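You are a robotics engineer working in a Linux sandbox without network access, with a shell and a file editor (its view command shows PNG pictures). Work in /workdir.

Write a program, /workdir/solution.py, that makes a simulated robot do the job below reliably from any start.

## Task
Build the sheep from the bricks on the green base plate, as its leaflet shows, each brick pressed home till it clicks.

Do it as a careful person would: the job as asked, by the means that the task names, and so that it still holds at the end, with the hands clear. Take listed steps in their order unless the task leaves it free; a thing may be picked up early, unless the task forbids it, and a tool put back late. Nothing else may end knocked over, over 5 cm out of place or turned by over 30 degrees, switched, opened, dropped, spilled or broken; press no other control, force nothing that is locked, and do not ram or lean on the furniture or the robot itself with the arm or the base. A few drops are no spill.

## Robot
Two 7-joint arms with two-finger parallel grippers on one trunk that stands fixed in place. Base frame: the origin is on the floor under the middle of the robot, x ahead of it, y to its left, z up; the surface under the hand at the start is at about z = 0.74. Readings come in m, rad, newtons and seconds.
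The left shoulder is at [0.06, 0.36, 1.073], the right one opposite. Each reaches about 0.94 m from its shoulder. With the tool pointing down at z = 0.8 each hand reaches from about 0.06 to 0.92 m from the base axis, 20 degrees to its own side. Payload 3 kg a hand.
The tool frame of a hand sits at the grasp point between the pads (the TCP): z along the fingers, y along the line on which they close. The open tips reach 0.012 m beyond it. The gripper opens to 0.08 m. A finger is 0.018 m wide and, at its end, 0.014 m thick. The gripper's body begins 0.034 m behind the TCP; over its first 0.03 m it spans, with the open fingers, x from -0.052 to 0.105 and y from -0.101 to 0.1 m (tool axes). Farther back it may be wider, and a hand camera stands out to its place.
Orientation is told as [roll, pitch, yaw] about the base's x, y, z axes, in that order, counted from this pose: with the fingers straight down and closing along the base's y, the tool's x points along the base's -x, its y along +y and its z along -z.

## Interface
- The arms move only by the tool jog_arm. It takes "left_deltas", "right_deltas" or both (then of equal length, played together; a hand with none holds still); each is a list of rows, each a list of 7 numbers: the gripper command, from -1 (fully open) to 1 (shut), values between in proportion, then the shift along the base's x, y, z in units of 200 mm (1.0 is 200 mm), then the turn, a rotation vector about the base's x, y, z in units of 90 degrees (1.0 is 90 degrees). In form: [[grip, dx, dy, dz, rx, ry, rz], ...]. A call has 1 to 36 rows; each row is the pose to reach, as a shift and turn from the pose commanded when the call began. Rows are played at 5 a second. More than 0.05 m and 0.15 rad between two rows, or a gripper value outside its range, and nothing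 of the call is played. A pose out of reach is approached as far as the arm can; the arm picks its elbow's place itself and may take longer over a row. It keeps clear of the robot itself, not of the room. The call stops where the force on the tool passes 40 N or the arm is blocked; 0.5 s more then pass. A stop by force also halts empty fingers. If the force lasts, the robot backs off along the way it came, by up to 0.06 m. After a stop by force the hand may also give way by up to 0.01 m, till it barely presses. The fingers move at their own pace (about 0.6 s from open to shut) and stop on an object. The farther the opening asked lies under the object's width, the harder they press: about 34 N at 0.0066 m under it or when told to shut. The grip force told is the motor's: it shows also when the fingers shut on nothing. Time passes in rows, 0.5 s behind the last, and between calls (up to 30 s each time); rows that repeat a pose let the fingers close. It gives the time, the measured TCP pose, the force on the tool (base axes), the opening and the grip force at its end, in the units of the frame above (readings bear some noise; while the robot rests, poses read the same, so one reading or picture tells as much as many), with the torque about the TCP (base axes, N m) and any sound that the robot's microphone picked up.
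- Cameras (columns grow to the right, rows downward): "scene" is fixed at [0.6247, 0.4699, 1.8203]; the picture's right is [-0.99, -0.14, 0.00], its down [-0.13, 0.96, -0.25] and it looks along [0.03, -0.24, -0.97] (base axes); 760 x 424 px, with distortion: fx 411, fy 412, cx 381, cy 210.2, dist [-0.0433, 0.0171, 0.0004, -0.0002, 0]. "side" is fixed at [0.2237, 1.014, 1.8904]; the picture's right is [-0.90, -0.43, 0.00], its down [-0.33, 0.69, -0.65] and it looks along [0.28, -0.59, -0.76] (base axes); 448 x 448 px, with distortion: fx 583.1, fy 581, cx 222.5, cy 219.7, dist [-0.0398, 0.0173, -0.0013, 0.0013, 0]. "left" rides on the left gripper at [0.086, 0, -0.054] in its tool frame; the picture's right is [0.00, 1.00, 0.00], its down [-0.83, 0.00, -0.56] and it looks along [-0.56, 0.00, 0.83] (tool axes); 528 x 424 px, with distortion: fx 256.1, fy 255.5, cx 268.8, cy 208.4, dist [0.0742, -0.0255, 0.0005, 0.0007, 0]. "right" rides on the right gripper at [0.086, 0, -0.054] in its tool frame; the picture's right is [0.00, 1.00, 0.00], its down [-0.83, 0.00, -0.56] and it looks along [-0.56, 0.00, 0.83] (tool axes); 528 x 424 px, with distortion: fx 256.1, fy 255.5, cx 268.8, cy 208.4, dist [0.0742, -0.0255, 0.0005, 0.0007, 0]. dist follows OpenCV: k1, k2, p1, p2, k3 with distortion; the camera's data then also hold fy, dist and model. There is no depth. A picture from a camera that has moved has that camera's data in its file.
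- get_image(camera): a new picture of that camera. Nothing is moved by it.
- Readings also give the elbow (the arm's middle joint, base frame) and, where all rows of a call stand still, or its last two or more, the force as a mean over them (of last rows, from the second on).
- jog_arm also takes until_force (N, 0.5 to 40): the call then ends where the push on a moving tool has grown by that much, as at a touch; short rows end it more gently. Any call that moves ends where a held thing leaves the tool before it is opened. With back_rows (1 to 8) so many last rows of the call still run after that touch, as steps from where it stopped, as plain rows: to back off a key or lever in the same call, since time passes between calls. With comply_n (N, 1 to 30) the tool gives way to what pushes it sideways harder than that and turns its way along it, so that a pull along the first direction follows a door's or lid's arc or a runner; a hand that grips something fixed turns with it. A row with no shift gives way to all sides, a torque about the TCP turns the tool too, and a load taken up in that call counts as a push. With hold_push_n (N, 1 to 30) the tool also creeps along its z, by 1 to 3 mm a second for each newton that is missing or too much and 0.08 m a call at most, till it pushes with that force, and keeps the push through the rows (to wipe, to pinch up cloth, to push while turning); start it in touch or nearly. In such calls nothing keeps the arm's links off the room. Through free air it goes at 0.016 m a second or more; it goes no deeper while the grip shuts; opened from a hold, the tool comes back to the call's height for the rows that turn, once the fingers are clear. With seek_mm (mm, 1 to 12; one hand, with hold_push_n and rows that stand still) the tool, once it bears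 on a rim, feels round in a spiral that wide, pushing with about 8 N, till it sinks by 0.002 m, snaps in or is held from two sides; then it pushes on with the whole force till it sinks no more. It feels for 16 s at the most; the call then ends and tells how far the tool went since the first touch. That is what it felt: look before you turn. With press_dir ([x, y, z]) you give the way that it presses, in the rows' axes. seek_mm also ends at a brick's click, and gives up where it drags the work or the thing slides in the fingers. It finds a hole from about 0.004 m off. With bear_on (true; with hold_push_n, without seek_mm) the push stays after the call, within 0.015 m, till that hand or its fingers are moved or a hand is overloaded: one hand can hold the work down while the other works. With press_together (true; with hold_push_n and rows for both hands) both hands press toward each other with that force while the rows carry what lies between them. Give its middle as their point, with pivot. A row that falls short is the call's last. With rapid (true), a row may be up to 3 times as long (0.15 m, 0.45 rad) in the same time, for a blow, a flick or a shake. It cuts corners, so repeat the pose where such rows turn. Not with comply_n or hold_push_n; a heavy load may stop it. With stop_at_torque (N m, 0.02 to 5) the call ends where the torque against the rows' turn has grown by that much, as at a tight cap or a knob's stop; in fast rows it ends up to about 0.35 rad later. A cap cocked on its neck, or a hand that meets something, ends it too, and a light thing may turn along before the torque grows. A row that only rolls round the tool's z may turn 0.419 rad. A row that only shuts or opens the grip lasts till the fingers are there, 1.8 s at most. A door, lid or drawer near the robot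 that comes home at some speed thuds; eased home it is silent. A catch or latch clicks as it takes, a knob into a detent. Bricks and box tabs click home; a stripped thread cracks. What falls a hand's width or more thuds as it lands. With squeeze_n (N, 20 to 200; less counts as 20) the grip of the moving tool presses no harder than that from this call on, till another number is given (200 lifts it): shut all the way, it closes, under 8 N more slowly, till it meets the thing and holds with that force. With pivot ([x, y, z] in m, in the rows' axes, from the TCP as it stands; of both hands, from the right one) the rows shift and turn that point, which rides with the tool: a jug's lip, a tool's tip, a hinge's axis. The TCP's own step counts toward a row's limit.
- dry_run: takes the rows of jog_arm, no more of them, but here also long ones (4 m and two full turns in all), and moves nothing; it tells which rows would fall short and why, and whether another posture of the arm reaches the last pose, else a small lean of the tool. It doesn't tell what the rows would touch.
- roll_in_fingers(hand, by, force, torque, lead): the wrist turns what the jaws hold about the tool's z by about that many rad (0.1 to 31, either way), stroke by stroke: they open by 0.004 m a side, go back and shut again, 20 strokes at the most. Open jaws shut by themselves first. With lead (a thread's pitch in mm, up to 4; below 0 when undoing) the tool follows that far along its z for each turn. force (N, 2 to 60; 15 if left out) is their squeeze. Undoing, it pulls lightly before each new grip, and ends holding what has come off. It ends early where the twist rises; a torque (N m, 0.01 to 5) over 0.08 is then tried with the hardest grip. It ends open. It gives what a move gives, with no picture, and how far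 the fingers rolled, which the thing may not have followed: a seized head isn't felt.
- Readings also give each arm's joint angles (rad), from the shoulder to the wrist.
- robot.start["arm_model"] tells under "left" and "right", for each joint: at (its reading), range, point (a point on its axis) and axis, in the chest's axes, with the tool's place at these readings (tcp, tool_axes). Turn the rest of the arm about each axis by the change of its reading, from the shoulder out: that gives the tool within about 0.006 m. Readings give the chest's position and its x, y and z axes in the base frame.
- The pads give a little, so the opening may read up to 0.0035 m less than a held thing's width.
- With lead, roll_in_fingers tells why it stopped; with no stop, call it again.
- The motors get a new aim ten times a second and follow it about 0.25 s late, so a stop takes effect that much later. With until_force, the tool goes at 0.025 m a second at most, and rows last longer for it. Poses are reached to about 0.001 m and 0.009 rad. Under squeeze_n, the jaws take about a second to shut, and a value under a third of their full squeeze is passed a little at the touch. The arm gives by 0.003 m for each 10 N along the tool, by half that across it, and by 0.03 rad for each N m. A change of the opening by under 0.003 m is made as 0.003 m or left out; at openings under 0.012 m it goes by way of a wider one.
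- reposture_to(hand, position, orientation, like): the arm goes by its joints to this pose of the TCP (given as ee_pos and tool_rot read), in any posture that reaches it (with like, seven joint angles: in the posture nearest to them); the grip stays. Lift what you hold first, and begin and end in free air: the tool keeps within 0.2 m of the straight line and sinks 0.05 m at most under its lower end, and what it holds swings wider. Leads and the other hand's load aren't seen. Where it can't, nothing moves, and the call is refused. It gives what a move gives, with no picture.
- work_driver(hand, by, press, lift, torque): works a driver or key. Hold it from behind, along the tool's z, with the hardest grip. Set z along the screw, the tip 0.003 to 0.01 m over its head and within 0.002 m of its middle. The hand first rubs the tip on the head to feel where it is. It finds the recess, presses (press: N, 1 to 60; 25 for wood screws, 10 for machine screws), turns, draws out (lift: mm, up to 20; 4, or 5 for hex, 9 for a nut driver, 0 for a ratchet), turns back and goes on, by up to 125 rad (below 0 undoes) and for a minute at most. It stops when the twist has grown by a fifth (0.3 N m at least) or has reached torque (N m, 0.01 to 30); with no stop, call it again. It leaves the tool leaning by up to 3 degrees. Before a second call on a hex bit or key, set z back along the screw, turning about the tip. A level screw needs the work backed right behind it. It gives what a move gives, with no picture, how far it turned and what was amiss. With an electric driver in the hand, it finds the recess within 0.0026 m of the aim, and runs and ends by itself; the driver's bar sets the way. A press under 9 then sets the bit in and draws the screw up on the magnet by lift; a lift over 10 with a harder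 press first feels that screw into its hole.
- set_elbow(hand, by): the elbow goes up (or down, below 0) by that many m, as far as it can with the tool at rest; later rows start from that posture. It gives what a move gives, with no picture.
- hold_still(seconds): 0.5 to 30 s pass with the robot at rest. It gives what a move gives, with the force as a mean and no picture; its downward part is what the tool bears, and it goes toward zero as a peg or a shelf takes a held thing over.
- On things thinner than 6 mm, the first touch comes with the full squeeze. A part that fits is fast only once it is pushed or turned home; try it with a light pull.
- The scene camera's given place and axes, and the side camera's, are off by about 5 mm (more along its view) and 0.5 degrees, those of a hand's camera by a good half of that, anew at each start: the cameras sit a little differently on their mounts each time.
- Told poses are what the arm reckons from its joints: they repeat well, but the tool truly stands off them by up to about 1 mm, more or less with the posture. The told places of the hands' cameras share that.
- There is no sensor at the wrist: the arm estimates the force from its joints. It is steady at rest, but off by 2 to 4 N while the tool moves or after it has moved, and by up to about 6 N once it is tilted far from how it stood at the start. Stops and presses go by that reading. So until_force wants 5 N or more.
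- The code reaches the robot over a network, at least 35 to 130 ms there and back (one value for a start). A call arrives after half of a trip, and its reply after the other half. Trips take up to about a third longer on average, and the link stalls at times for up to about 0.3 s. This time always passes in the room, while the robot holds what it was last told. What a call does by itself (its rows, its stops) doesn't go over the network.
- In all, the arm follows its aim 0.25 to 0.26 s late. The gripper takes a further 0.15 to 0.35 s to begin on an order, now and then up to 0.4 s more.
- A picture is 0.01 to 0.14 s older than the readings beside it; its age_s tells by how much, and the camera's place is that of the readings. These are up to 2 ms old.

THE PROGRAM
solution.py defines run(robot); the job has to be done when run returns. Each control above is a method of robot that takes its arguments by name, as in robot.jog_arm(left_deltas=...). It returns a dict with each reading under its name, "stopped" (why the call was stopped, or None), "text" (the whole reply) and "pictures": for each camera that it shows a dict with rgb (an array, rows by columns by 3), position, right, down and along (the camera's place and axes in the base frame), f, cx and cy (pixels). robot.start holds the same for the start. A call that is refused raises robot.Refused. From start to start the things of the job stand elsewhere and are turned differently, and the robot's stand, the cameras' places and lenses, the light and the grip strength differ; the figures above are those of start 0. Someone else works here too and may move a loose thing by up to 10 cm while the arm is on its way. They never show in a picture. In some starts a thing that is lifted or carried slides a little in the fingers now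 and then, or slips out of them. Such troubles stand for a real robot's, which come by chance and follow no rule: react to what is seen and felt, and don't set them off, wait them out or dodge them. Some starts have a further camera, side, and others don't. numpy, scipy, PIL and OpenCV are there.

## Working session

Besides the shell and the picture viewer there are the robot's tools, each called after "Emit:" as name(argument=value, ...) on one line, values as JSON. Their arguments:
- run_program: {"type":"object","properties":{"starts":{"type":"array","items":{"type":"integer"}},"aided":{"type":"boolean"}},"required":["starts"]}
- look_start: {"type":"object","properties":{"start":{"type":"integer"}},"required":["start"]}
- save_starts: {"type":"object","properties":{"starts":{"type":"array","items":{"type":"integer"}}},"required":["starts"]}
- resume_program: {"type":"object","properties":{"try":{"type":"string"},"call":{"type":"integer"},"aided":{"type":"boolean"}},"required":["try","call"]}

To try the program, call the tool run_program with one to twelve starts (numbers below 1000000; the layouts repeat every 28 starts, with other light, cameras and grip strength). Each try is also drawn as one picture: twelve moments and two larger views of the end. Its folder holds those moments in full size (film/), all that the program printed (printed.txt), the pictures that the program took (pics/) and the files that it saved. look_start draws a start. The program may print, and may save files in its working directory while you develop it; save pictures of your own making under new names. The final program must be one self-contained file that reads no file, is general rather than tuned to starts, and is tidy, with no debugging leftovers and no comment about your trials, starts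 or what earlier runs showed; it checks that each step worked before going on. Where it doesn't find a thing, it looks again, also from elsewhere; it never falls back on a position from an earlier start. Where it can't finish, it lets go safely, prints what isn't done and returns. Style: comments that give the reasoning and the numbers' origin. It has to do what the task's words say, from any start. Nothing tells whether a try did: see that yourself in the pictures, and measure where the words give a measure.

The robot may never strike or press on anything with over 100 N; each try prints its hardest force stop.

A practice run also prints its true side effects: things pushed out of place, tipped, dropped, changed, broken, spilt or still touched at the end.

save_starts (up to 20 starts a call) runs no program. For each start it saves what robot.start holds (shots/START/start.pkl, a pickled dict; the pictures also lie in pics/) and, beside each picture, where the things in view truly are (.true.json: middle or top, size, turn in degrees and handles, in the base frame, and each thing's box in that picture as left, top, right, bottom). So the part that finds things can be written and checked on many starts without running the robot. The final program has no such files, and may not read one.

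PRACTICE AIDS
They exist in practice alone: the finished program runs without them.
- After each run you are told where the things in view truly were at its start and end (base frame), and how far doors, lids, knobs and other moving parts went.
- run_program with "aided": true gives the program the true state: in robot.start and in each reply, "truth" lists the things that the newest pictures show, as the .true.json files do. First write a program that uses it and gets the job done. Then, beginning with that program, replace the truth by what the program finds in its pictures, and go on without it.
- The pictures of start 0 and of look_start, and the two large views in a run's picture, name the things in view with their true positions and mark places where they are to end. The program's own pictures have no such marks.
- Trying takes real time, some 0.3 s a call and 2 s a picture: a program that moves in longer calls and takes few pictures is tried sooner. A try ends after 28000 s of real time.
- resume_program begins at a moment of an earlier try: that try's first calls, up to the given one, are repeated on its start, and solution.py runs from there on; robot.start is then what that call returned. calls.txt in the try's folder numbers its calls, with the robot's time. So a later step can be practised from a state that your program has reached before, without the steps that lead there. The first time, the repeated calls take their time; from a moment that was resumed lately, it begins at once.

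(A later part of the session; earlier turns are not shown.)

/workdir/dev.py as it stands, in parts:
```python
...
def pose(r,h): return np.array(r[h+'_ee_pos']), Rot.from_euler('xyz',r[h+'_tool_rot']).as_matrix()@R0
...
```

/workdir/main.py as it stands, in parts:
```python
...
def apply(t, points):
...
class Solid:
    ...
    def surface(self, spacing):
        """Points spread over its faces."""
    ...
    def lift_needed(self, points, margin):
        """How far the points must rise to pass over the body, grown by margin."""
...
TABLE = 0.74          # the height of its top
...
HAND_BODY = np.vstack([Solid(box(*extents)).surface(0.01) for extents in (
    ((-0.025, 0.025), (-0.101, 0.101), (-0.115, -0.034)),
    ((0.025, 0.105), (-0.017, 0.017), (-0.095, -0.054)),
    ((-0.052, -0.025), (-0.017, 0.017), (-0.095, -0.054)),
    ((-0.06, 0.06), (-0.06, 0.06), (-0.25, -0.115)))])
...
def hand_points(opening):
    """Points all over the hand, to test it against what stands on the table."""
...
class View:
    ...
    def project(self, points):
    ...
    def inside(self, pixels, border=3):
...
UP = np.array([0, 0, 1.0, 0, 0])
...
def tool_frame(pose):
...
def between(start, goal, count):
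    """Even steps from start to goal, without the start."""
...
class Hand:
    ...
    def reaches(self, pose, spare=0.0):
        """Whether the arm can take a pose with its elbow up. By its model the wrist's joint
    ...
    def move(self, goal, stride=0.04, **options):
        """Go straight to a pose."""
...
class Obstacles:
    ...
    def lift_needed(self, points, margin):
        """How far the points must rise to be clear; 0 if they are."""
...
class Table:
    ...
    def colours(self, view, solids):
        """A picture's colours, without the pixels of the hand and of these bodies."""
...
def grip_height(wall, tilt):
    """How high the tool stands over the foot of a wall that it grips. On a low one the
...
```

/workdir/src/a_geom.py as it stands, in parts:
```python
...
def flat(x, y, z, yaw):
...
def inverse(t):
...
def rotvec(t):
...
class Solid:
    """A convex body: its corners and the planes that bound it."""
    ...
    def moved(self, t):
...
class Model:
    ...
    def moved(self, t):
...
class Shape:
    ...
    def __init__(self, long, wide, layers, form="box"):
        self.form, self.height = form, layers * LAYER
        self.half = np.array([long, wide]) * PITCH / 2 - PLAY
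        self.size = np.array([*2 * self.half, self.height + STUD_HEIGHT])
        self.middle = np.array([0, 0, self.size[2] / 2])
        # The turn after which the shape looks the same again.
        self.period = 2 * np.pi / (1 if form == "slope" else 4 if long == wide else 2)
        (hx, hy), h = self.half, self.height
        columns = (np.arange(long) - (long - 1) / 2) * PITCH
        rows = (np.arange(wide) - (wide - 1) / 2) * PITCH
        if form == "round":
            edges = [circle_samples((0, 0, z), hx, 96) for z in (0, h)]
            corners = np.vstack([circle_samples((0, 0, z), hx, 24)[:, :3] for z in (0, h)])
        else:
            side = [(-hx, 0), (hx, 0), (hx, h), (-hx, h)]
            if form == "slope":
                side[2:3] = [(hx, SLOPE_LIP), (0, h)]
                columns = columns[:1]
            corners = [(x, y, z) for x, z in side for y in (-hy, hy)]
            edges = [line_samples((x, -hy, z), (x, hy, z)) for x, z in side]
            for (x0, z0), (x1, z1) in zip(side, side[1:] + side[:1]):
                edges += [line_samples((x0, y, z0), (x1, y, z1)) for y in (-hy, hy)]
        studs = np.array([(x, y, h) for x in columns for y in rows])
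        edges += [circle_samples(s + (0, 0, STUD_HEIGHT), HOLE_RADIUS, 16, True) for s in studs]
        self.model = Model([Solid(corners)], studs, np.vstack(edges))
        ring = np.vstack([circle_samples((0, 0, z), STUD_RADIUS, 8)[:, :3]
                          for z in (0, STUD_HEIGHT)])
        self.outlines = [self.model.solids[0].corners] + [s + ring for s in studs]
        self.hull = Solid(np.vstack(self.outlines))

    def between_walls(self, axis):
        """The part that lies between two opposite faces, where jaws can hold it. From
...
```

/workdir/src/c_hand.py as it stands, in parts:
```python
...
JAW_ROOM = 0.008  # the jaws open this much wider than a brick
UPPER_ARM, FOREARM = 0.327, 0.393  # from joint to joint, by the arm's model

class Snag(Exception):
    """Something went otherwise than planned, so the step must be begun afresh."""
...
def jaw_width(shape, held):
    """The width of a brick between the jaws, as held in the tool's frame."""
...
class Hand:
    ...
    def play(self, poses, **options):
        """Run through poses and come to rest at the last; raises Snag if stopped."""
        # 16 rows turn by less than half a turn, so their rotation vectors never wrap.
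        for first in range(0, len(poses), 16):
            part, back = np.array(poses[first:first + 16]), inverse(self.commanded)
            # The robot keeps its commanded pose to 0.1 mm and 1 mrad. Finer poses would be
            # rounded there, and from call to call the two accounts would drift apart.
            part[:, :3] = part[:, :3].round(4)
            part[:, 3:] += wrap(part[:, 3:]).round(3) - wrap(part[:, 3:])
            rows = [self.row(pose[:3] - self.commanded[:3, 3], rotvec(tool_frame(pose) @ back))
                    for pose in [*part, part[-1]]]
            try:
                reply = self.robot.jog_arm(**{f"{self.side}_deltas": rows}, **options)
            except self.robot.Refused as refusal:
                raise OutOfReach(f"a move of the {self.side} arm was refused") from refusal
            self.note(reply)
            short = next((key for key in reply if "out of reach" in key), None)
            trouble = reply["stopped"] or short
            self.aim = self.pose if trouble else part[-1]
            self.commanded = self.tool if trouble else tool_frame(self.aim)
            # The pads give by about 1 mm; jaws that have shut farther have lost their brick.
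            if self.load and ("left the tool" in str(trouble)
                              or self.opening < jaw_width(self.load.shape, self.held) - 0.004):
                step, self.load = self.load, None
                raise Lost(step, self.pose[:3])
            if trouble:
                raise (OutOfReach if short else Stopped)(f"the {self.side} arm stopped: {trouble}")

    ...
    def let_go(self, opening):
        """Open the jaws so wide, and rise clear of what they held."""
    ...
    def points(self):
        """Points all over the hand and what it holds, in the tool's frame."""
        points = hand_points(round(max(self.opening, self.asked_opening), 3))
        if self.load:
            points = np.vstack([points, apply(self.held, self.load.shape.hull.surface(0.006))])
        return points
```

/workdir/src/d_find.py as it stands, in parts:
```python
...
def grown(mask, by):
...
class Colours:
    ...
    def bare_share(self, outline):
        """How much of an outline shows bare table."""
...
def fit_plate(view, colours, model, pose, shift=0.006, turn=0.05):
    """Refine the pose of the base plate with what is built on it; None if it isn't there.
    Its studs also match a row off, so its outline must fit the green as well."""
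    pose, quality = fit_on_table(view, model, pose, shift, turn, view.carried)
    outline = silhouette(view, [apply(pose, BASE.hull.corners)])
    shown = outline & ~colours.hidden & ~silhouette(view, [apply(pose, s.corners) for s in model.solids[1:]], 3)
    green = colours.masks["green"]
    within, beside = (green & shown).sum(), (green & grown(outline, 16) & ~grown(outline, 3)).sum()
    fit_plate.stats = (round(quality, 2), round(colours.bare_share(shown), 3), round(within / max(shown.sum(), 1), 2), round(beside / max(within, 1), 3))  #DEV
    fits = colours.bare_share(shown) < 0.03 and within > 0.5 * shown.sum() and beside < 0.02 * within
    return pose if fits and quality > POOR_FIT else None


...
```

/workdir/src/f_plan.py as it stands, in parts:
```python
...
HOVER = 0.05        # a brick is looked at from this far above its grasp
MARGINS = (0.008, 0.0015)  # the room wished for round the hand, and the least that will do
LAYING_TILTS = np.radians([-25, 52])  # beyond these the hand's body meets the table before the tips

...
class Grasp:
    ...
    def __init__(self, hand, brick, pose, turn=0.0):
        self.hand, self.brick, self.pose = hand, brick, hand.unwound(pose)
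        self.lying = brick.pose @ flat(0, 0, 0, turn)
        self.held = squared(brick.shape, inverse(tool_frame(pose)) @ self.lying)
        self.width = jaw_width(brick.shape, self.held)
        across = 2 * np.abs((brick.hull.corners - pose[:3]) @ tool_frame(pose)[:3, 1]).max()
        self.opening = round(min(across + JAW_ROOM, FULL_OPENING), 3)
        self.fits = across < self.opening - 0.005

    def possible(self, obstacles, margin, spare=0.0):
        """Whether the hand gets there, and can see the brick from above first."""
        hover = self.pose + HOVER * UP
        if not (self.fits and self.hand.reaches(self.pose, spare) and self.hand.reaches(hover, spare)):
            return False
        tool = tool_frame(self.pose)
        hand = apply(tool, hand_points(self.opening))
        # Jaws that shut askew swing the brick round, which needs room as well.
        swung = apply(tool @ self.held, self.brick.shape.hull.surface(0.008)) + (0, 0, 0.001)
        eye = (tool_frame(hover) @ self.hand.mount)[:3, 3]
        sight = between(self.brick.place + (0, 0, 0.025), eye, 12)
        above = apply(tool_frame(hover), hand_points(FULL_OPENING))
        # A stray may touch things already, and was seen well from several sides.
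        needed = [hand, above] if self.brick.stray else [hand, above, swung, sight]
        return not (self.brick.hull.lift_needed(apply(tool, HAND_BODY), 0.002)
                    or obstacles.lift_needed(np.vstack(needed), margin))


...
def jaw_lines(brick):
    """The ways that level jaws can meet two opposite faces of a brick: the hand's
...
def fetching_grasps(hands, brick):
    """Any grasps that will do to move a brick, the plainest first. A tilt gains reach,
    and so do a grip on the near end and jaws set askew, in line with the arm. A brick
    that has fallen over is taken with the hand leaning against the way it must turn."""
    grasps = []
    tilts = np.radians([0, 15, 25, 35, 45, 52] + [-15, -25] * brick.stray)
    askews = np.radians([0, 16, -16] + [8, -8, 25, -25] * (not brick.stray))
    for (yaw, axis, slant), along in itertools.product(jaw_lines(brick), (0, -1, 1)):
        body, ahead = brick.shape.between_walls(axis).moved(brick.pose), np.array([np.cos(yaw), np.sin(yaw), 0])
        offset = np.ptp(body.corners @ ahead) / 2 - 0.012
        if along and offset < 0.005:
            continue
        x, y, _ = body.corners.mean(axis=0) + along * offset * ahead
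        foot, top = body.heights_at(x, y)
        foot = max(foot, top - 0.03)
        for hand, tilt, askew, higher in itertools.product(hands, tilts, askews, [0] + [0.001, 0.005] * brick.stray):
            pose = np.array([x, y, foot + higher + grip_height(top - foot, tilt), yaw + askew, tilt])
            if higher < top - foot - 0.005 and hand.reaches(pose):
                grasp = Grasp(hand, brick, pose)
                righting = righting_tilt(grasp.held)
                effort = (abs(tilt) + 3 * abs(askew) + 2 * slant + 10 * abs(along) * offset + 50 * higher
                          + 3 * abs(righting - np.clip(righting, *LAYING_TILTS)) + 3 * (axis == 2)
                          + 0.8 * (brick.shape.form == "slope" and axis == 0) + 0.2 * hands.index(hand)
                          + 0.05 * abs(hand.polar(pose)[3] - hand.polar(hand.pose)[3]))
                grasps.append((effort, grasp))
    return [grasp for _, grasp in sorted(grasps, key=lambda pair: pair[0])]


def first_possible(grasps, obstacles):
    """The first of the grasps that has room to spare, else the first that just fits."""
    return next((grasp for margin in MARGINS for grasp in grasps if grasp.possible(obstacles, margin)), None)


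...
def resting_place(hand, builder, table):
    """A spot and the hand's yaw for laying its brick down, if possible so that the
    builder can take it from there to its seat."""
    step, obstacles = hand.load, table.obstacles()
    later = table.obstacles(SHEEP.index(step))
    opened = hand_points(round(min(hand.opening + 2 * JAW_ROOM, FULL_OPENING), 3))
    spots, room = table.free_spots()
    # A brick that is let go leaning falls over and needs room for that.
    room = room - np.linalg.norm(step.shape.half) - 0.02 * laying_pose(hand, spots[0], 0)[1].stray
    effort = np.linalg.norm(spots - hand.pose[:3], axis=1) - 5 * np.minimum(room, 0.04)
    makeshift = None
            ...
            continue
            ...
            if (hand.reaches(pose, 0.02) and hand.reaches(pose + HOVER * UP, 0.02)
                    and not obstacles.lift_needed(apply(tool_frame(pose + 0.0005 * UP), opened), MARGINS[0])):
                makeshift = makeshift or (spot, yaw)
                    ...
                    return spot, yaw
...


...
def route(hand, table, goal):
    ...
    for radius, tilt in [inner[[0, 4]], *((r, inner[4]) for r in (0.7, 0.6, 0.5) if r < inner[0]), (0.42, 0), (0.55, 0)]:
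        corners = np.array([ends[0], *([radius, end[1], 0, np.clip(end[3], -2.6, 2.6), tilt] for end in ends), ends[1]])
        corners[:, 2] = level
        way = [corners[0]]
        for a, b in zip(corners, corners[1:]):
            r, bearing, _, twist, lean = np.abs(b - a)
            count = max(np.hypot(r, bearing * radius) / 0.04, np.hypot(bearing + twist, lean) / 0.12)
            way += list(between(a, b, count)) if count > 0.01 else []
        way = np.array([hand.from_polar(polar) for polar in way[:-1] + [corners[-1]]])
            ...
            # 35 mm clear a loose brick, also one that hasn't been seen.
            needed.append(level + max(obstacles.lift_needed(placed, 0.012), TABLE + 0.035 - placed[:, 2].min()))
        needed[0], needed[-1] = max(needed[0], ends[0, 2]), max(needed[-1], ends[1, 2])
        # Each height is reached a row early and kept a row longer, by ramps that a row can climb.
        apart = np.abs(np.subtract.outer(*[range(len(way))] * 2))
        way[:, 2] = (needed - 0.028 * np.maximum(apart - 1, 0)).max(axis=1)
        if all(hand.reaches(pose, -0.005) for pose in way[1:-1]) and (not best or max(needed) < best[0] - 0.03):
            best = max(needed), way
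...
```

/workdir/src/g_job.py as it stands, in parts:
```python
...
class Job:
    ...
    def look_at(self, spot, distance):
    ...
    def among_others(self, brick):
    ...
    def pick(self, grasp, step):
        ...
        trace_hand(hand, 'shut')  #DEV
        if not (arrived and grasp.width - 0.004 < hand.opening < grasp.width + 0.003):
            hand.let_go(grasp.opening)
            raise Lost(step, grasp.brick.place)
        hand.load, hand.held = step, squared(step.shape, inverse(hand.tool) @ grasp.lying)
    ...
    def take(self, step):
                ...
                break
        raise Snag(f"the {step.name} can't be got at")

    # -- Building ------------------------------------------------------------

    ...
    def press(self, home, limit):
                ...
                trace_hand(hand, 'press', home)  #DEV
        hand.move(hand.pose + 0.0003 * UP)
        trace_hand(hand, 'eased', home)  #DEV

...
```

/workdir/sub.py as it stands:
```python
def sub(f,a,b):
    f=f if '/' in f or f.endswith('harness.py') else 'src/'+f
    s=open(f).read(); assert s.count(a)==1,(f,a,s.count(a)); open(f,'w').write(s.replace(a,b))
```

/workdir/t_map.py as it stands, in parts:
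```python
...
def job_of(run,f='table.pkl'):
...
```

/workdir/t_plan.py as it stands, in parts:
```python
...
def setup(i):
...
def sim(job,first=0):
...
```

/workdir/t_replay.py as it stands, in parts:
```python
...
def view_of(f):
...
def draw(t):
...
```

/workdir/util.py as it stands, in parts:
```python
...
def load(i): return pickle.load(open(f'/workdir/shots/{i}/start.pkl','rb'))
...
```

View /workdir/pics/a.png

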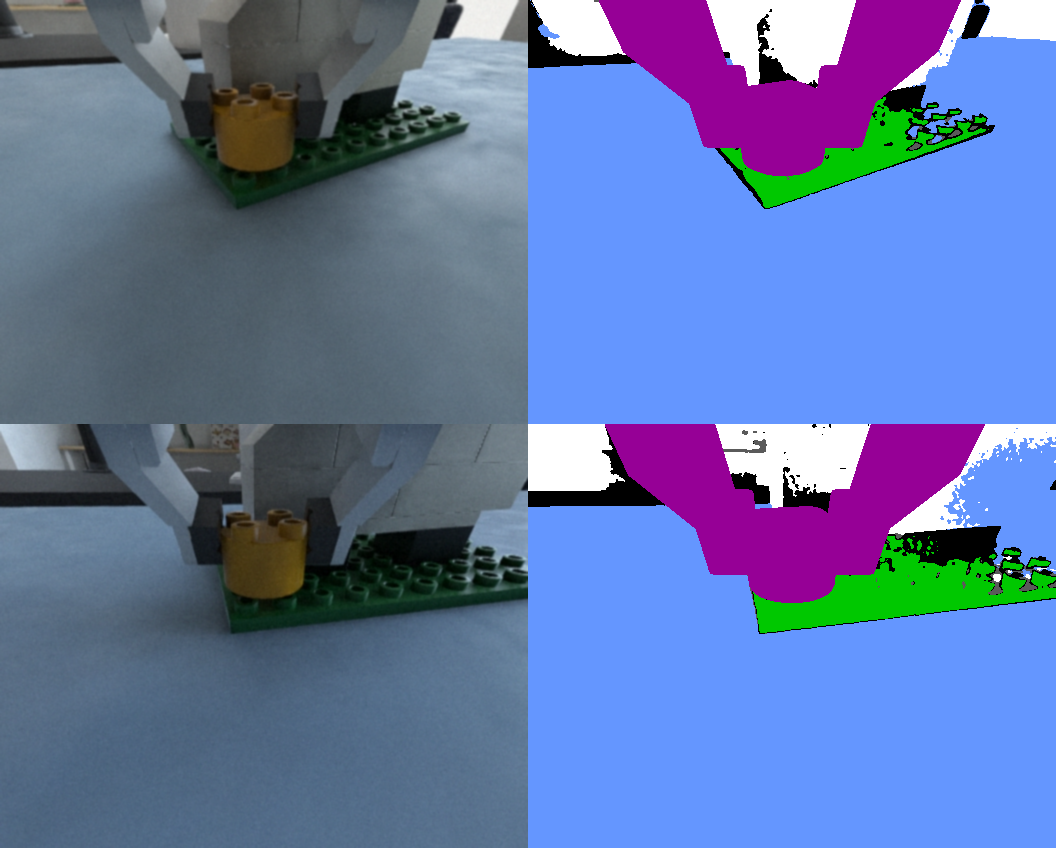

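```bash
cd /workdir && cat > step.py <<'EOF'
import sys,re
run,k=sys.argv[1:3]; pat=sys.argv[3] if len(sys.argv)>3 else 'sight|over|touch|press|eased|caught|tamp|confirm|reply|held|SNAG'; on=False
for l in open(f'runs/{run}/log.txt'):
    if '=====' in l: on=l.split('=====')[1].split()[0]==k
    if on and re.search(r'\] ('+pat+')',l):
        l=re.sub(r'off \[.*?\] to home ','',l); print(re.sub(r' +',' ',l.rstrip())[:125])
EOF
python step.py 025_start4 1 | head -24; echo; python step.py 025_start31 5 | head -16; echo; python step.py 025_start44 11 | head -50
```

```text
[79 v22] held 0.27 slid 0.64 -1.1 swivel 0.62 0.70 0.00 0.70 | 0 0 0
[79 v22] sight 0.46 0.31 37.60 | -0 -4 -1 TRUE [-0. -0. 36.] tilt 0
[83 v23] held 0.35 slid 0.43 -1.1 swivel 0.38 -0.00 0.00 1.40 | 0 -60 0
[83 v23] sight -0.01 -0.13 8.70 | -0 -4 -1 TRUE [-1. -1. 7.] tilt 0
[84 v23] over 0.0,0.0 [-0.08 0.33 6.8 -0.99 -4. ] F [ 0.4 -1.3 -1. ] o 0.0308 ['click']
[85 v23] touch [ 0.22 0.03 4.7 -0.99 -4. ] F [-1.7 -0.2 5.3] o 0.0308 []
[86 v23] press [ 0.22 0.03 4.2 -0.98 -4. ] F [ 0.1 -0.9 9.8] o 0.0308 []
[87 v23] reply None click
[87 v23] press [ 0.32 0.03 1.8 -0.99 -2. ] F [ 0.5 -1.1 9.7] o 0.0308 ['click']
[88 v23] press [ 0.22 -0.07 1.7 -0.99 -2. ] F [ 1.1 -2. 16.3] o 0.0308 ['click']
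[89 v23] press [ 0.22 -0.07 1.7 -1.02 2. ] F [ 1.4 -0.9 22.4] o 0.0308 ['click']
[90 v23] press [ 0.22 -0.07 1.7 -1.01 0. ] F [ 1. -2.6 24.3] o 0.0308 ['click']
[91 v23] eased [ 0.42 -0.17 1.7 -0.99 -2. ] F [-0.7 -2.1 -1.1] o 0.0308 ['click']
[98 v23] touch [ 0.02 -0.04 1.7 -2.99 0. ] F [ 0.2 -1. 1.1] o 0.0 []
[99 v23] press [-0.48 0.46 0.1 -2.99 0. ] F [ 0.3 -1.7 4.1] o 0.0 []
[100 v23] press [-0.48 0.46 0. -2.99 -2. ] F [-0.1 -1.7 9.3] o 0.0 []
[101 v23] press [-0.58 0.46 0. -2.98 -2. ] F [ 0.2 -0.3 15.8] o 0.0 []
[102 v23] press [-0.58 0.46 0. -2.98 -2. ] F [ 0.8 -1.4 21.3] o 0.0 []
[103 v23] press [-0.58 0.46 0. -2.98 -2. ] F [-1.3 0.6 28.4] o 0.0 []
[104 v23] press [-0.58 0.46 -0.1 -2.97 -2. ] F [ 0.1 -1.1 32. ] o 0.0 []
[105 v23] press [-0.58 0.46 -0.1 -2.97 -2. ] F [-0.7 -0.5 34.3] o 0.0 []
[106 v23] eased [-0.68 0.36 0.1 -2.99 0. ] F [-0.3 -0.8 0.9] o 0.0 []
[106 v23] tamp True TRUE [-1. -1. 7.] tilt 0
[108 v24] confirm 0.15 TRUE [-0. -0. 0.] tilt 0

[197 v40] held 0.31 slid 0.64 -1.1 swivel 0.55 -0.00 0.00 1.40 | -0 150 -0
[197 v40] sight 0.06 0.18 17.60 | -2 -2 -5 TRUE [-1. -0. 16.] tilt 1
[201 v41] held 0.36 slid 0.61 -1.1 swivel 0.47 1.40 0.00 7.70 | 0 180 0
[201 v41] sight 0.03 0.18 9.50 | -2 -2 5 TRUE [-1. -0. 8.] tilt 1
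[202 v41] over 0.0,0.0 [ 0.19 -0.23 6.8 4.61 2. ] F [0.3 1.3 0.6] o 0.0309 ['click']
[203 v41] touch [ 0.49 -0.43 4.8 2.61 2. ] F [-1.3 1.6 8. ] o 0.0309 []
[204 v41] press [ 0.29 -0.33 3.5 2.64 -1. ] F [ 1.8 0.4 10.7] o 0.0309 []
[205 v41] reply None click
[205 v41] press [ 0.19 -0.03 1.7 4.64 -3. ] F [ 0.4 0.8 14.6] o 0.0309 ['click']
[206 v41] press [ 0.19 -0.03 1.7 4.64 -3. ] F [ 1.3 0.4 18.8] o 0.0309 ['click']
[207 v41] press [ 0.19 -0.03 1.6 4.67 -3. ] F [-0.2 3.3 25.6] o 0.0309 ['click']
[208 v41] eased [-0.01 0.17 1.8 4.62 -6. ] F [0.4 0.1 2.4] o 0.0309 ['click']
[215 v41] touch [ 0.02 -0.55 1.7 1.6 -2. ] F [0.1 0.2 3. ] o 0.0 []
[216 v41] press [-0.28 -0.05 0.9 1.6 -4. ] F [-0.8 -1.2 7.1] o 0.0 []
[217 v41] press [-0.28 -0.05 0.9 1.61 -5. ] F [-1.1 0. 13.7] o 0.0 []
[218 v41] press [-0.48 -0.05 0.8 0.65 -7. ] F [ 1.9 -1.6 18.7] o 0.0 []

[449 v74] held 0.7 slid 0.7 0.7 swivel 0.6 2.80 0.00 -2.80 | 0 0 0
[449 v74] sight 0.81 0.33 18.20 | -0 4 2 TRUE [ 1. 0. 19.] tilt 0
[453 v75] held 0.69 slid 0.69 0.7 swivel 0.59 2.80 0.00 -2.80 | 0 0 0
[453 v75] sight 0.51 0.58 9.20 | -0 4 0 TRUE [-0. -0. 10.] tilt 0
[454 v75] over 0.0,0.0 [0.74 0.41 6.7 0.31 0. ] F [-1.6 0.6 -0.3] o 0.0629 ['click']
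[455 v75] touch [0.64 0.11 3.2 0.31 0. ] F [-2.3 0. 1.6] o 0.0629 []
[456 v75] reply None click
[456 v75] press [-0.26 0.41 0.2 0.31 0. ] F [0.4 0.3 3.1] o 0.0629 ['click']
[457 v75] reply None pop
[457 v75] eased [0.34 0.71 0.3 0.31 0. ] F [ 0. -0.2 -0.4] o 0.0629 ['click', 'pop']
[464 v75] touch [0.61 0.26 2.1 1.31 2. ] F [-2.1 0.8 0.1] o 0.0 []
[465 v75] reply None click
[465 v75] press [0.01 0.36 0.7 0.3 4. ] F [-0.8 0.1 2.6] o 0.0 ['click']
[466 v75] eased [1.11 0.76 0.7 2.3 1. ] F [-1.9 1. -1.5] o 0.0 ['click']
[466 v75] tamp True TRUE [-0. -0. 10.] tilt 0
[468 v76] confirm 0.01 TRUE [-1. 1. 1.] tilt 0
```

```bash
cd /workdir && grep -B7 -A3 -E 'reply [^N]' runs/025_start44/log.txt | sed -E 's/off \[[^]]*\] to home //; s/ +/ /g' | cut -c1-150 | head -24; grep -B4 -A6 'out of reach' runs/025_start35/log.txt | cut -c1-190; grep -E '^39[5-7] ' runs/025_start35/joints.txt | cut -c1-140; grep -B5 -A3 'no grasp' runs/025_start47/log.txt | cut -c1-150; grep -B2 "sit right" runs/025_start*/log.txt | grep held | cut -c1-150;  python t_press.py 2>&1 | tail -1 | cut -c1-80
```

```text
[144 v29] plate 0.67 0.012 0.94 0.0
[144 v29] sight -0.19 -0.16 9.00 | 0 0 -2 TRUE [0. 0. 9.] tilt 0
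[145 v29] over 0.0,0.0 [-0.08 0.14 6.5 -1.82 0. ] F [-2.7 1.2 -0.7] o 0.0306 ['click']
[146 v29] touch [ 0.12 0.24 3.4 -1.82 0. ] F [-1.6 0.6 1.4] o 0.0306 []
[147 v29] press [ 0.32 0.14 3.1 -1.82 0. ] F [-3.9 1.5 9.1] o 0.0306 []
[148 v29] press [ 0.32 0.14 2.9 -1.82 2. ] F [-3.1 1.2 15.6] o 0.0306 []
[149 v29] press [ 0.12 0.04 2.4 -0.83 3. ] F [-2. 0.9 21.4] o 0.0306 []
[150 v29] reply stopped in row 2 (left hand): the force on the tool passed its limit at 40 N (the readings are from after the stop); the commanded pos
[151 v29] eased [ 0.52 0.44 -0.3 -0.82 2. ] F [-2.3 1.5 1.1] o 0.0306 ['click']
[154 v30] confirm 0.0 TRUE [0. 0. 0.] tilt 0
[154 v30] plate 0.77 0.001 0.96 0.0
[393 v69] confirm 0.0 TRUE [-1. -0. -0.] tilt 0
[393 v69] plate 0.7 0.0 0.95 0.0
[393 v69] ===== 12 black slope
[393 v69] pick black slope right [ 0.774 -0.025  0.758  0.769  0.   ] opening 0.039
[397 v69] SNAG the right arm stopped: right hand out of reach, approached as far as the arm can
[401 v70] table 3 far 0 doubt 0 plate [0.545 0.29 ] 
[403 v71] table 3 far 0 doubt 0 plate [0.545 0.29 ] 
[403 v71] ===== 12 black slope
[403 v71] pick black slope left [ 0.774 -0.025  0.761 -2.372  0.611] opening 0.039
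[412 v72] table 3 far 0 doubt 0 plate [0.545 0.29 ] 
[412 v72] hover 0.7 True
395 jog l [0.4174, 0.5798, 1.0497] [-0.005, 0.002, -0.232] [-0.283, -0.372, -0.257, 2.508, -0.106, 1.002, -0.696] [0.0151, 0.369, 1.396]
396 jog r [0.5401, -0.134, 1.0494] [-0.002, 0.0, 0.768] [0.061, -0.03, 0.377, 2.161, 0.01, 1.009, -0.337] [0.125, -0.326, 1.3911]
397 jog r [0.7676, -0.0281, 1.0506] [-0.002, -0.002, 0.768] [0.33, 0.988, 0.298, 0.614, -0.25, 1.559, -0.267] [0.343, -0.237, 1.181]
[389 v70] plate 0.73 0.0 0.95 0.0
[389 v70] ===== 10 black 2x3 brick
[389 v70] pick black 2x3 brick left [ 0.801  0.3    0.759 -2.949  0.   ] opening 0.039
[394 v71] table 5 far 1 doubt 0 plate [0.68 0.28] 
[394 v71] hover 0.72 True
[394 v71] SNAG no grasp will do for the black 2x3 brick
[398 v72] table 5 far 1 doubt 0 plate [0.68 0.28] 
[401 v73] table 5 far 1 doubt 0 plate [0.68 0.28] 
[401 v73] ===== 10 black 2x3 brick
runs/025_start15/log.txt-[199 v41] held 0.47 slid 0.56 -1.7 swivel 0.87 -0.70 -0.00 2.10 | -0 60 0
runs/025_start35/log.txt-[151 v32] held 0.36 slid 0.37 -4.4 swivel 0.74 0.70 0.00 0.70 | -0 90 -0
IndexError: index -1 is out of bounds for axis 0 with size 0
```

```bash
cd /workdir && cat > /tmp/e.py <<'EOF'
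import sys; sys.path.insert(0,'/workdir')
from sub import sub
sub('d_find.py','''    fits = colours.bare_share(shown) < 0.03 and within > 0.5 * shown.sum() and beside < 0.02 * within
''','''    # Seen at a slant, the plate mirrors the light between its studs, in specks that look like table.
    bare = (grown(colours.table, -2) & shown).sum()
    fits = bare < 0.02 * shown.sum() and within > 0.4 * shown.sum() and beside < 0.02 * within
''')
sub('d_find.py',"round(colours.bare_share(shown), 3), round(within","round((grown(colours.table, -2) & shown).sum() / max(shown.sum(), 1), 3), round(within")
sub('g_job.py','''        hand.move(hand.pose + 0.0003 * UP)
''','''        # The push is eased off, but for a trace: a pull could pop a small brick off again.
        hand.move(hand.pose - 0.0003 * UP)
''')
sub('f_plan.py','''        corners[:, 2] = level
        way = [corners[0]]
        for a, b in zip(corners, corners[1:]):
            r, bearing, _, twist, lean = np.abs(b - a)
            count = max(np.hypot(r, bearing * radius) / 0.04, np.hypot(bearing + twist, lean) / 0.12)
''','''        way = [corners[0]]
        for a, b in zip(corners, corners[1:]):
            r, bearing, z, twist, lean = np.abs(b - a)
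            count = max(np.hypot(r, bearing * radius) / 0.04, z / 0.028, np.hypot(bearing + twist, lean) / 0.12)
''')
sub('f_plan.py','[radius, end[1], 0, np.clip','[radius, end[1], level, np.clip')
sub('f_plan.py','''            needed.append(level + max(''','''            needed.append(pose[2] + max(''')
sub('f_plan.py','''        needed[0], needed[-1] = max(needed[0], ends[0, 2]), max(needed[-1], ends[1, 2])
''','')
sub('f_plan.py','for pose in way[1:-1]) and','for pose in way[1:]) and')
EOF
python /tmp/e.py; ./build.sh; sed -n '/^def route/,$p' src/f_plan.py; cat > t_far2.py <<'EOF'
from t_map import *
from t_replay import view_of
run=sys.argv[1]; job,d=job_of(run); xy=np.array(eval(sys.argv[2])); b=min(job.table.bricks,key=lambda b:np.linalg.norm(b.place[:2]-xy)); print(b.kind,b.place,b.distance)
ob=job.among_others(b); G=fetching_grasps(job.hands,b); print(len(G))
for g in G[:8]:
    tool=tool_frame(g.pose); hover=g.pose+HOVER*UP; eye=(tool_frame(hover)@g.hand.mount)[:3,3]
    print(g.hand.side,g.pose.round(3),g.fits,g.hand.reaches(hover),round(b.hull.lift_needed(apply(tool,HAND_BODY),0.002),3),[round(ob.lift_needed(p,0.0015),3) for p in (apply(tool,hand_points(g.opening)),apply(tool_frame(hover),hand_points(0.08)),apply(tool@g.held,b.shape.hull.surface(0.008))+(0,0,0.001),between(b.place+(0,0,0.025),eye,12))])
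import glob
V=[view_of(f)[0] for f in sorted(glob.glob(f'runs/{run}/v0[01]*.pkl'))]
v=min((v for v in V if v.inside(v.project(b.place),30)),key=lambda v:np.linalg.norm(v.eye-b.place))
m=draw(job.table); m=cv2.resize(m,None,fx=424/m.shape[0],fy=424/m.shape[0])
cv2.imwrite('pics/a.png',np.hstack([m,v.image.clip(0,255).astype(np.uint8)[::-1,::-1]])[:,:,::-1])
EOF
python t_far2.py 025_start31 0.883,-0.044
```

```text
def route(hand, table, goal):
    """Poses over everything from above the hand to above the goal. The arm draws in,
    swings round its shoulder and reaches out again, which keeps it within its range
    and off the cards at the back. Gives the way that stays lowest."""
    obstacles, points = table.obstacles(), hand.points()
    ends = np.array([hand.polar(hand.aim), hand.polar(goal)])
    inner, best = ends[ends[:, 0].argmin()], None
    # A brick is carried low, so that it can't fall far.
    level = ends[:, 2].min() if hand.load else ends[:, 2].max()
    for radius, tilt in [inner[[0, 4]], *((r, inner[4]) for r in (0.7, 0.6, 0.5) if r < inner[0]), (0.42, 0), (0.55, 0)]:
        corners = np.array([ends[0], *([radius, end[1], level, np.clip(end[3], -2.6, 2.6), tilt] for end in ends), ends[1]])
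        way = [corners[0]]
        for a, b in zip(corners, corners[1:]):
            r, bearing, z, twist, lean = np.abs(b - a)
            count = max(np.hypot(r, bearing * radius) / 0.04, z / 0.028, np.hypot(bearing + twist, lean) / 0.12)
            way += list(between(a, b, count)) if count > 0.01 else []
        way = np.array([hand.from_polar(polar) for polar in way[:-1] + [corners[-1]]])
        needed = []
        for pose in way:
            placed = apply(tool_frame(pose), points)
            # 35 mm clear a loose brick, also one that hasn't been seen.
            needed.append(pose[2] + max(obstacles.lift_needed(placed, 0.012), TABLE + 0.035 - placed[:, 2].min()))
        # Each height is reached a row early and kept a row longer, by ramps that a row can climb.
        apart = np.abs(np.subtract.outer(*[range(len(way))] * 2))
        way[:, 2] = (needed - 0.028 * np.maximum(apart - 1, 0)).max(axis=1)
        if all(hand.reaches(pose, -0.005) for pose in way[1:]) and (not best or max(needed) < best[0] - 0.03):
            best = max(needed), way
            if best[0] < ends[:, 2].max() + 0.03:
                break
    if not best:
        raise OutOfReach("there is no way to get there")
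    return best[1]
('white', '2x2 brick') [ 0.8855 -0.0453  0.7516] 0.2668870050759285
0
```

View /workdir/pics/a.png

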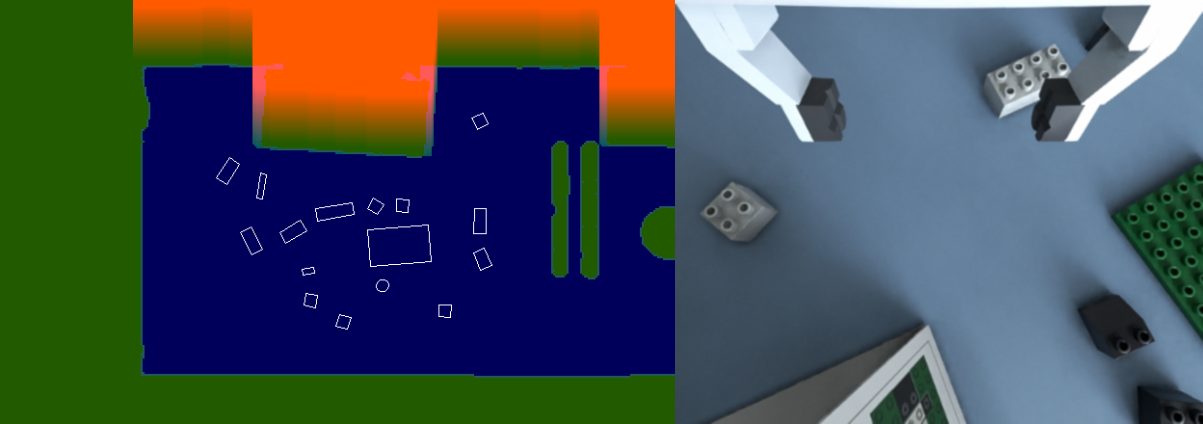

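```bash
cd /workdir && python t_far2.py 020_start25 0.9,0.597; python - <<'EOF'
import sys; sys.path.insert(0,'/workdir')
from t_plan import *
job=setup(3); h=job.hands[1]
for tilt in (0,15,25,35,45,52,60,68):
    t=np.radians(tilt); z=TABLE+grip_height(0.0192,t); out=[]
    for sp in (0,-0.004):
        for dz in (0,0.05):
            out.append(max(r for r in np.arange(0.7,0.95,0.001) if h.reaches(np.array([0.06+r,-0.36,z+dz,np.pi if tilt else 0,t]),sp)))
    print(tilt,np.round(out,3),'body clear',round(apply(tool_frame([0,0,z,0,t]),HAND_BODY)[:,2].min()-TABLE,4))
EOF
```

```text
('white', '2x4 brick') [0.8997 0.5974 0.7516] 0.24170411420013108
28
left [ 0.9    0.597  0.761 -2.34   0.785] True True 0.0 [np.float64(0.144), np.float64(0.094), 0.0, 0.0]
left [ 0.886  0.583  0.761 -2.34   0.611] True True 0.0 [np.float64(0.124), np.float64(0.074), 0.0, 0.0]
left [ 0.9    0.597  0.761 -2.34   0.908] True True 0.0 [np.float64(0.138), np.float64(0.088), 0.0, 0.0]
left [ 0.886  0.583  0.761 -2.34   0.785] True True 0.0 [np.float64(0.116), np.float64(0.066), 0.0, 0.0]
left [ 0.886  0.583  0.761 -2.479  0.436] True True 0.0 [np.float64(0.116), np.float64(0.066), 0.0, 0.0]
left [ 0.9    0.597  0.761 -2.479  0.785] True True 0.0 [np.float64(0.116), np.float64(0.066), 0.0, 0.0]
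left [ 0.886  0.583  0.761 -2.2    0.611] True True 0.0 [np.float64(0.143), np.float64(0.093), 0.0, 0.0]
left [ 0.886  0.583  0.761 -2.479  0.611] True True 0.0 [np.float64(0.106), np.float64(0.058), 0.0, 0.0]
0 [0.791 0.797 0.795 0.801] body clear 0.0525
15 [0.837 0.845 0.841 0.849] body clear 0.0468
25 [0.86  0.87  0.864 0.874] body clear 0.0414
35 [0.876 0.888 0.88  0.892] body clear 0.035
45 [0.883 0.898 0.887 0.902] body clear 0.0228
52 [0.882 0.899 0.886 0.903] body clear 0.0132
60 [0.875 0.895 0.879 0.899] body clear 0.0023
68 [0.862 0.884 0.866 0.888] body clear -0.0086
```

View /workdir/pics/a.png

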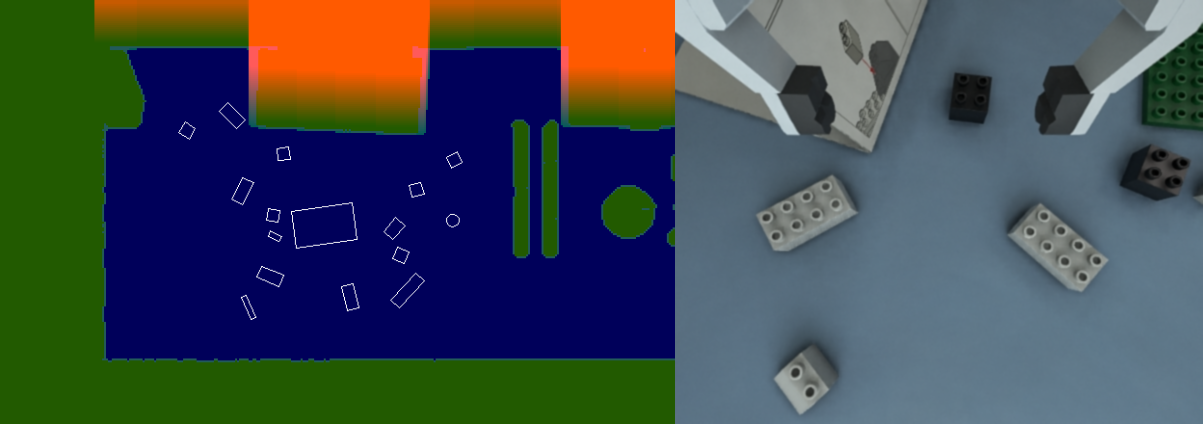

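```bash
cd /workdir && grep -A4 'pick white slope' runs/020_start25/log.txt | grep -E 'pick|shut' | cut -c1-140; cat > /tmp/e.py <<'EOF'
import sys; sys.path.insert(0,'/workdir')
from sub import sub
sub('f_plan.py','''        across = 2 * np.abs((brick.hull.corners - pose[:3]) @ tool_frame(pose)[:3, 1]).max()
''','''        # Only the stretch of the brick that the fingers come down beside must fit between them.
        ahead, aside, _ = apply(inverse(flat(*pose[:4])) @ brick.pose, brick.shape.skin).T
        across = 2 * np.abs(aside[np.abs(ahead) < 0.025]).max()
''')
sub('f_plan.py','self.brick.shape.hull.surface(0.008))','self.brick.shape.skin)')
sub('c_hand.py','self.load.shape.hull.surface(0.006))','self.load.shape.skin)')
sub('a_geom.py','''        self.hull = Solid(np.vstack(self.outlines))
''','''        self.hull = Solid(np.vstack(self.outlines))
        self.skin = self.hull.surface(0.006)
''')
sub('f_plan.py','''    askews = np.radians([0, 16, -16] + [8, -8, 25, -25] * (not brick.stray))
    for (yaw, axis, slant), along in itertools.product(jaw_lines(brick), (0, -1, 1)):
        body, ahead = brick.shape.between_walls(axis).moved(brick.pose), np.array([np.cos(yaw), np.sin(yaw), 0])
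        offset = np.ptp(body.corners @ ahead) / 2 - 0.012
        if along and offset < 0.005:
            continue
        x, y, _ = body.corners.mean(axis=0) + along * offset * ahead
''','''    askews = np.radians([0, 16, -16, 35, -35] + [8, -8, 25, -25, 45, -45] * (not brick.stray))
    for (yaw, axis, slant), along in itertools.product(jaw_lines(brick), (0, -1, 1)):
        body, ahead = brick.shape.between_walls(axis).moved(brick.pose), np.array([np.cos(yaw), np.sin(yaw), 0])
        offset = np.ptp(body.corners @ ahead) / 2 - 0.009
        if along and offset < 0.005:
            continue
        x, y, _ = body.corners.mean(axis=0) + along * offset * ahead
''')
sub('f_plan.py','if higher < top - foot - 0.005 and hand.reaches(pose):','if higher < top - foot - 0.005 and hand.reaches(pose, UTMOST):')
sub('f_plan.py','''    """The first of the grasps that has room to spare, else the first that just fits."""
    return next((grasp for margin in MARGINS for grasp in grasps if grasp.possible(obstacles, margin)), None)
''','''    """The first of the grasps that has room and reach to spare, else the first that just does."""
    return next((grasp for margin, spare in ((ROOMY, 0), (TIGHT, 0), (TIGHT, UTMOST))
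                 for grasp in grasps if grasp.possible(obstacles, margin, spare)), None)
''')
sub('f_plan.py','''MARGINS = (0.008, 0.0015)  # the room wished for round the hand, and the least that will do
''','''ROOMY, TIGHT = 0.008, 0.0015  # the room wished for round the hand, and the least that will do
UTMOST = -0.005     # this much more than is comfortable, the arm can still stretch
''')
s=open('/workdir/src/f_plan.py').read().replace('MARGINS[0]','ROOMY').replace('hand.reaches(pose, -0.005)','hand.reaches(pose, UTMOST)').replace('margin, spare=0.0):','margin, spare):'); open('/workdir/src/f_plan.py','w').write(s)
sub('c_hand.py','''            # The pads give by about 1 mm; jaws that have shut farther have lost their brick.
            if self.load and ("left the tool" in str(trouble)
                              or self.opening < jaw_width(self.load.shape, self.held) - 0.004):
''','''            if self.load and ("left the tool" in str(trouble) or self.opening < EMPTY):
''')
sub('c_hand.py','''UPPER_ARM,''','''EMPTY = 0.004     # jaws that have shut this far hold nothing
UPPER_ARM,''')
sub('g_job.py','''        if not (arrived and grasp.width - 0.004 < hand.opening < grasp.width + 0.003):
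            hand.let_go(grasp.opening)
''','''        # The pads give by about 1 mm. Jaws set askew may jam on the corners, which holds as well.
        if not (arrived and (hand.opening > EMPTY if grasp.askew else abs(hand.opening - grasp.width) < 0.004)):
            hand.let_go(grasp.opening)
''')
sub('f_plan.py','''        self.width = jaw_width(brick.shape, self.held)
''','''        self.width = jaw_width(brick.shape, self.held)
        self.askew = np.linalg.norm(rotvec(tool_frame(pose) @ self.held @ inverse(self.lying))) > 0.1
''')
sub('g_job.py','''        raise Snag(f"the {step.name} can't be got at")

    # -- Building''','''        # A nearer look may show more room than was thought.
        self.look_at(bricks[0].place, 0.16)
        raise Snag(f"the {step.name} can't be got at")

    # -- Building''')
EOF
python /tmp/e.py; grep -n MARGINS src/*; ./build.sh; cat > t_hard.py <<'EOF'
# plan whole builds on the maps of real runs
from t_map import *
import t_plan,glob
for d in sys.argv[1:]:
  for f in sorted(glob.glob(f'runs/{d}*/table.pkl')):
    run=f.split('/')[1]; job,_=job_of(run); t0=time.time(); print(run,*t_plan.sim(job),f'{time.time()-t0:.0f}s',flush=True)
EOF
python t_hard.py 020_start25 025 | cut -c1-210
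```

```text
[263 v55] pick white slope left [ 0.861  0.714  0.761 -2.574  0.785] opening 0.05
[272 v56] shut off [ 0.1 -0.2 -0.4  0.   2.1] to home None F [-1.8  1.7 -0.4] o 0.0307 ['click']
[278 v56] pick white slope left [ 0.76   0.68   0.758 -2.574  0.   ] opening 0.039
[282 v57] pick white slope left [ 0.774  0.69   0.758 -2.542  0.   ] opening 0.039
[288 v58] shut off [-0.1 -0.3  0.3 -2.3  2. ] to home None F [-0.1 -0.4  1.1] o 0.0309 ['click']
020_start25 H-82 l35/-16(ite slope) NOFETCH white 2x4 brick [0.8997 0.5974] l15/0(2x2 plate) Y-18 top 0.16 2s
025_start15 H-90 room:l0/0(ack slopeX) room:l0/-0(2x4 brick) Y-18 top 0.16 3s
025_start2 H95 room:l0/0(2x3 brickX) r0/0(2x6 plate) Y-19 top 0.16 3s
025_start29 H120 l35/0(ite slope) l52/0(und brickX) Y-18 top 0.16 3s
025_start31 H-85 room:l0/0(ack slope) r45/0(2x2 brick) Y-17 top 0.16 2s
025_start35 H-93 r0/0(2x6 plate) r0/0(2x4 brick) r0/0(ack slope) l52/-8(1x2 brickX) Y-19 top 0.16 3s
025_start39 H90 r52/8(2x3 brickX) Y-19 top 0.16 2s
025_start4 H-119 l15/0(ack slope) l0/0(1x2 brick) r0/0(und brick) Y-18 top 0.16 4s
025_start42 H103 room:l0/0(2x2 plateX) l25/0(ite slopeX) l25/0(2x3 brickX) Y-19 top 0.16 4s
025_start44 H-112 l0/0(2x2 brick) r0/0(2x2 brick) l15/25(2x4 brick) r0/0(2x4 brickX) r0/0(2x3 brickX) NOFETCH yellow round brick [ 0.8601 -0.1341] top 0.15 15s
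025_start47 H-3 room:l0/-0(ite slope) l15/0(2x2 brick) r15/0(2x2 plateX) r25/0(ack slopeX) Y-18 top 0.16 2s
025_start50 H-78 room:l0/-0(2x6 plate) room:r0/0(2x2 brickX) r0/0(2x3 brick) l0/-0(ack slope) Y-18 top 0.16 3s
025_start9 H-111 room:l15/0(2x3 brickX) r0/0(2x2 plateX) Y-18 top 0.16 2s
```

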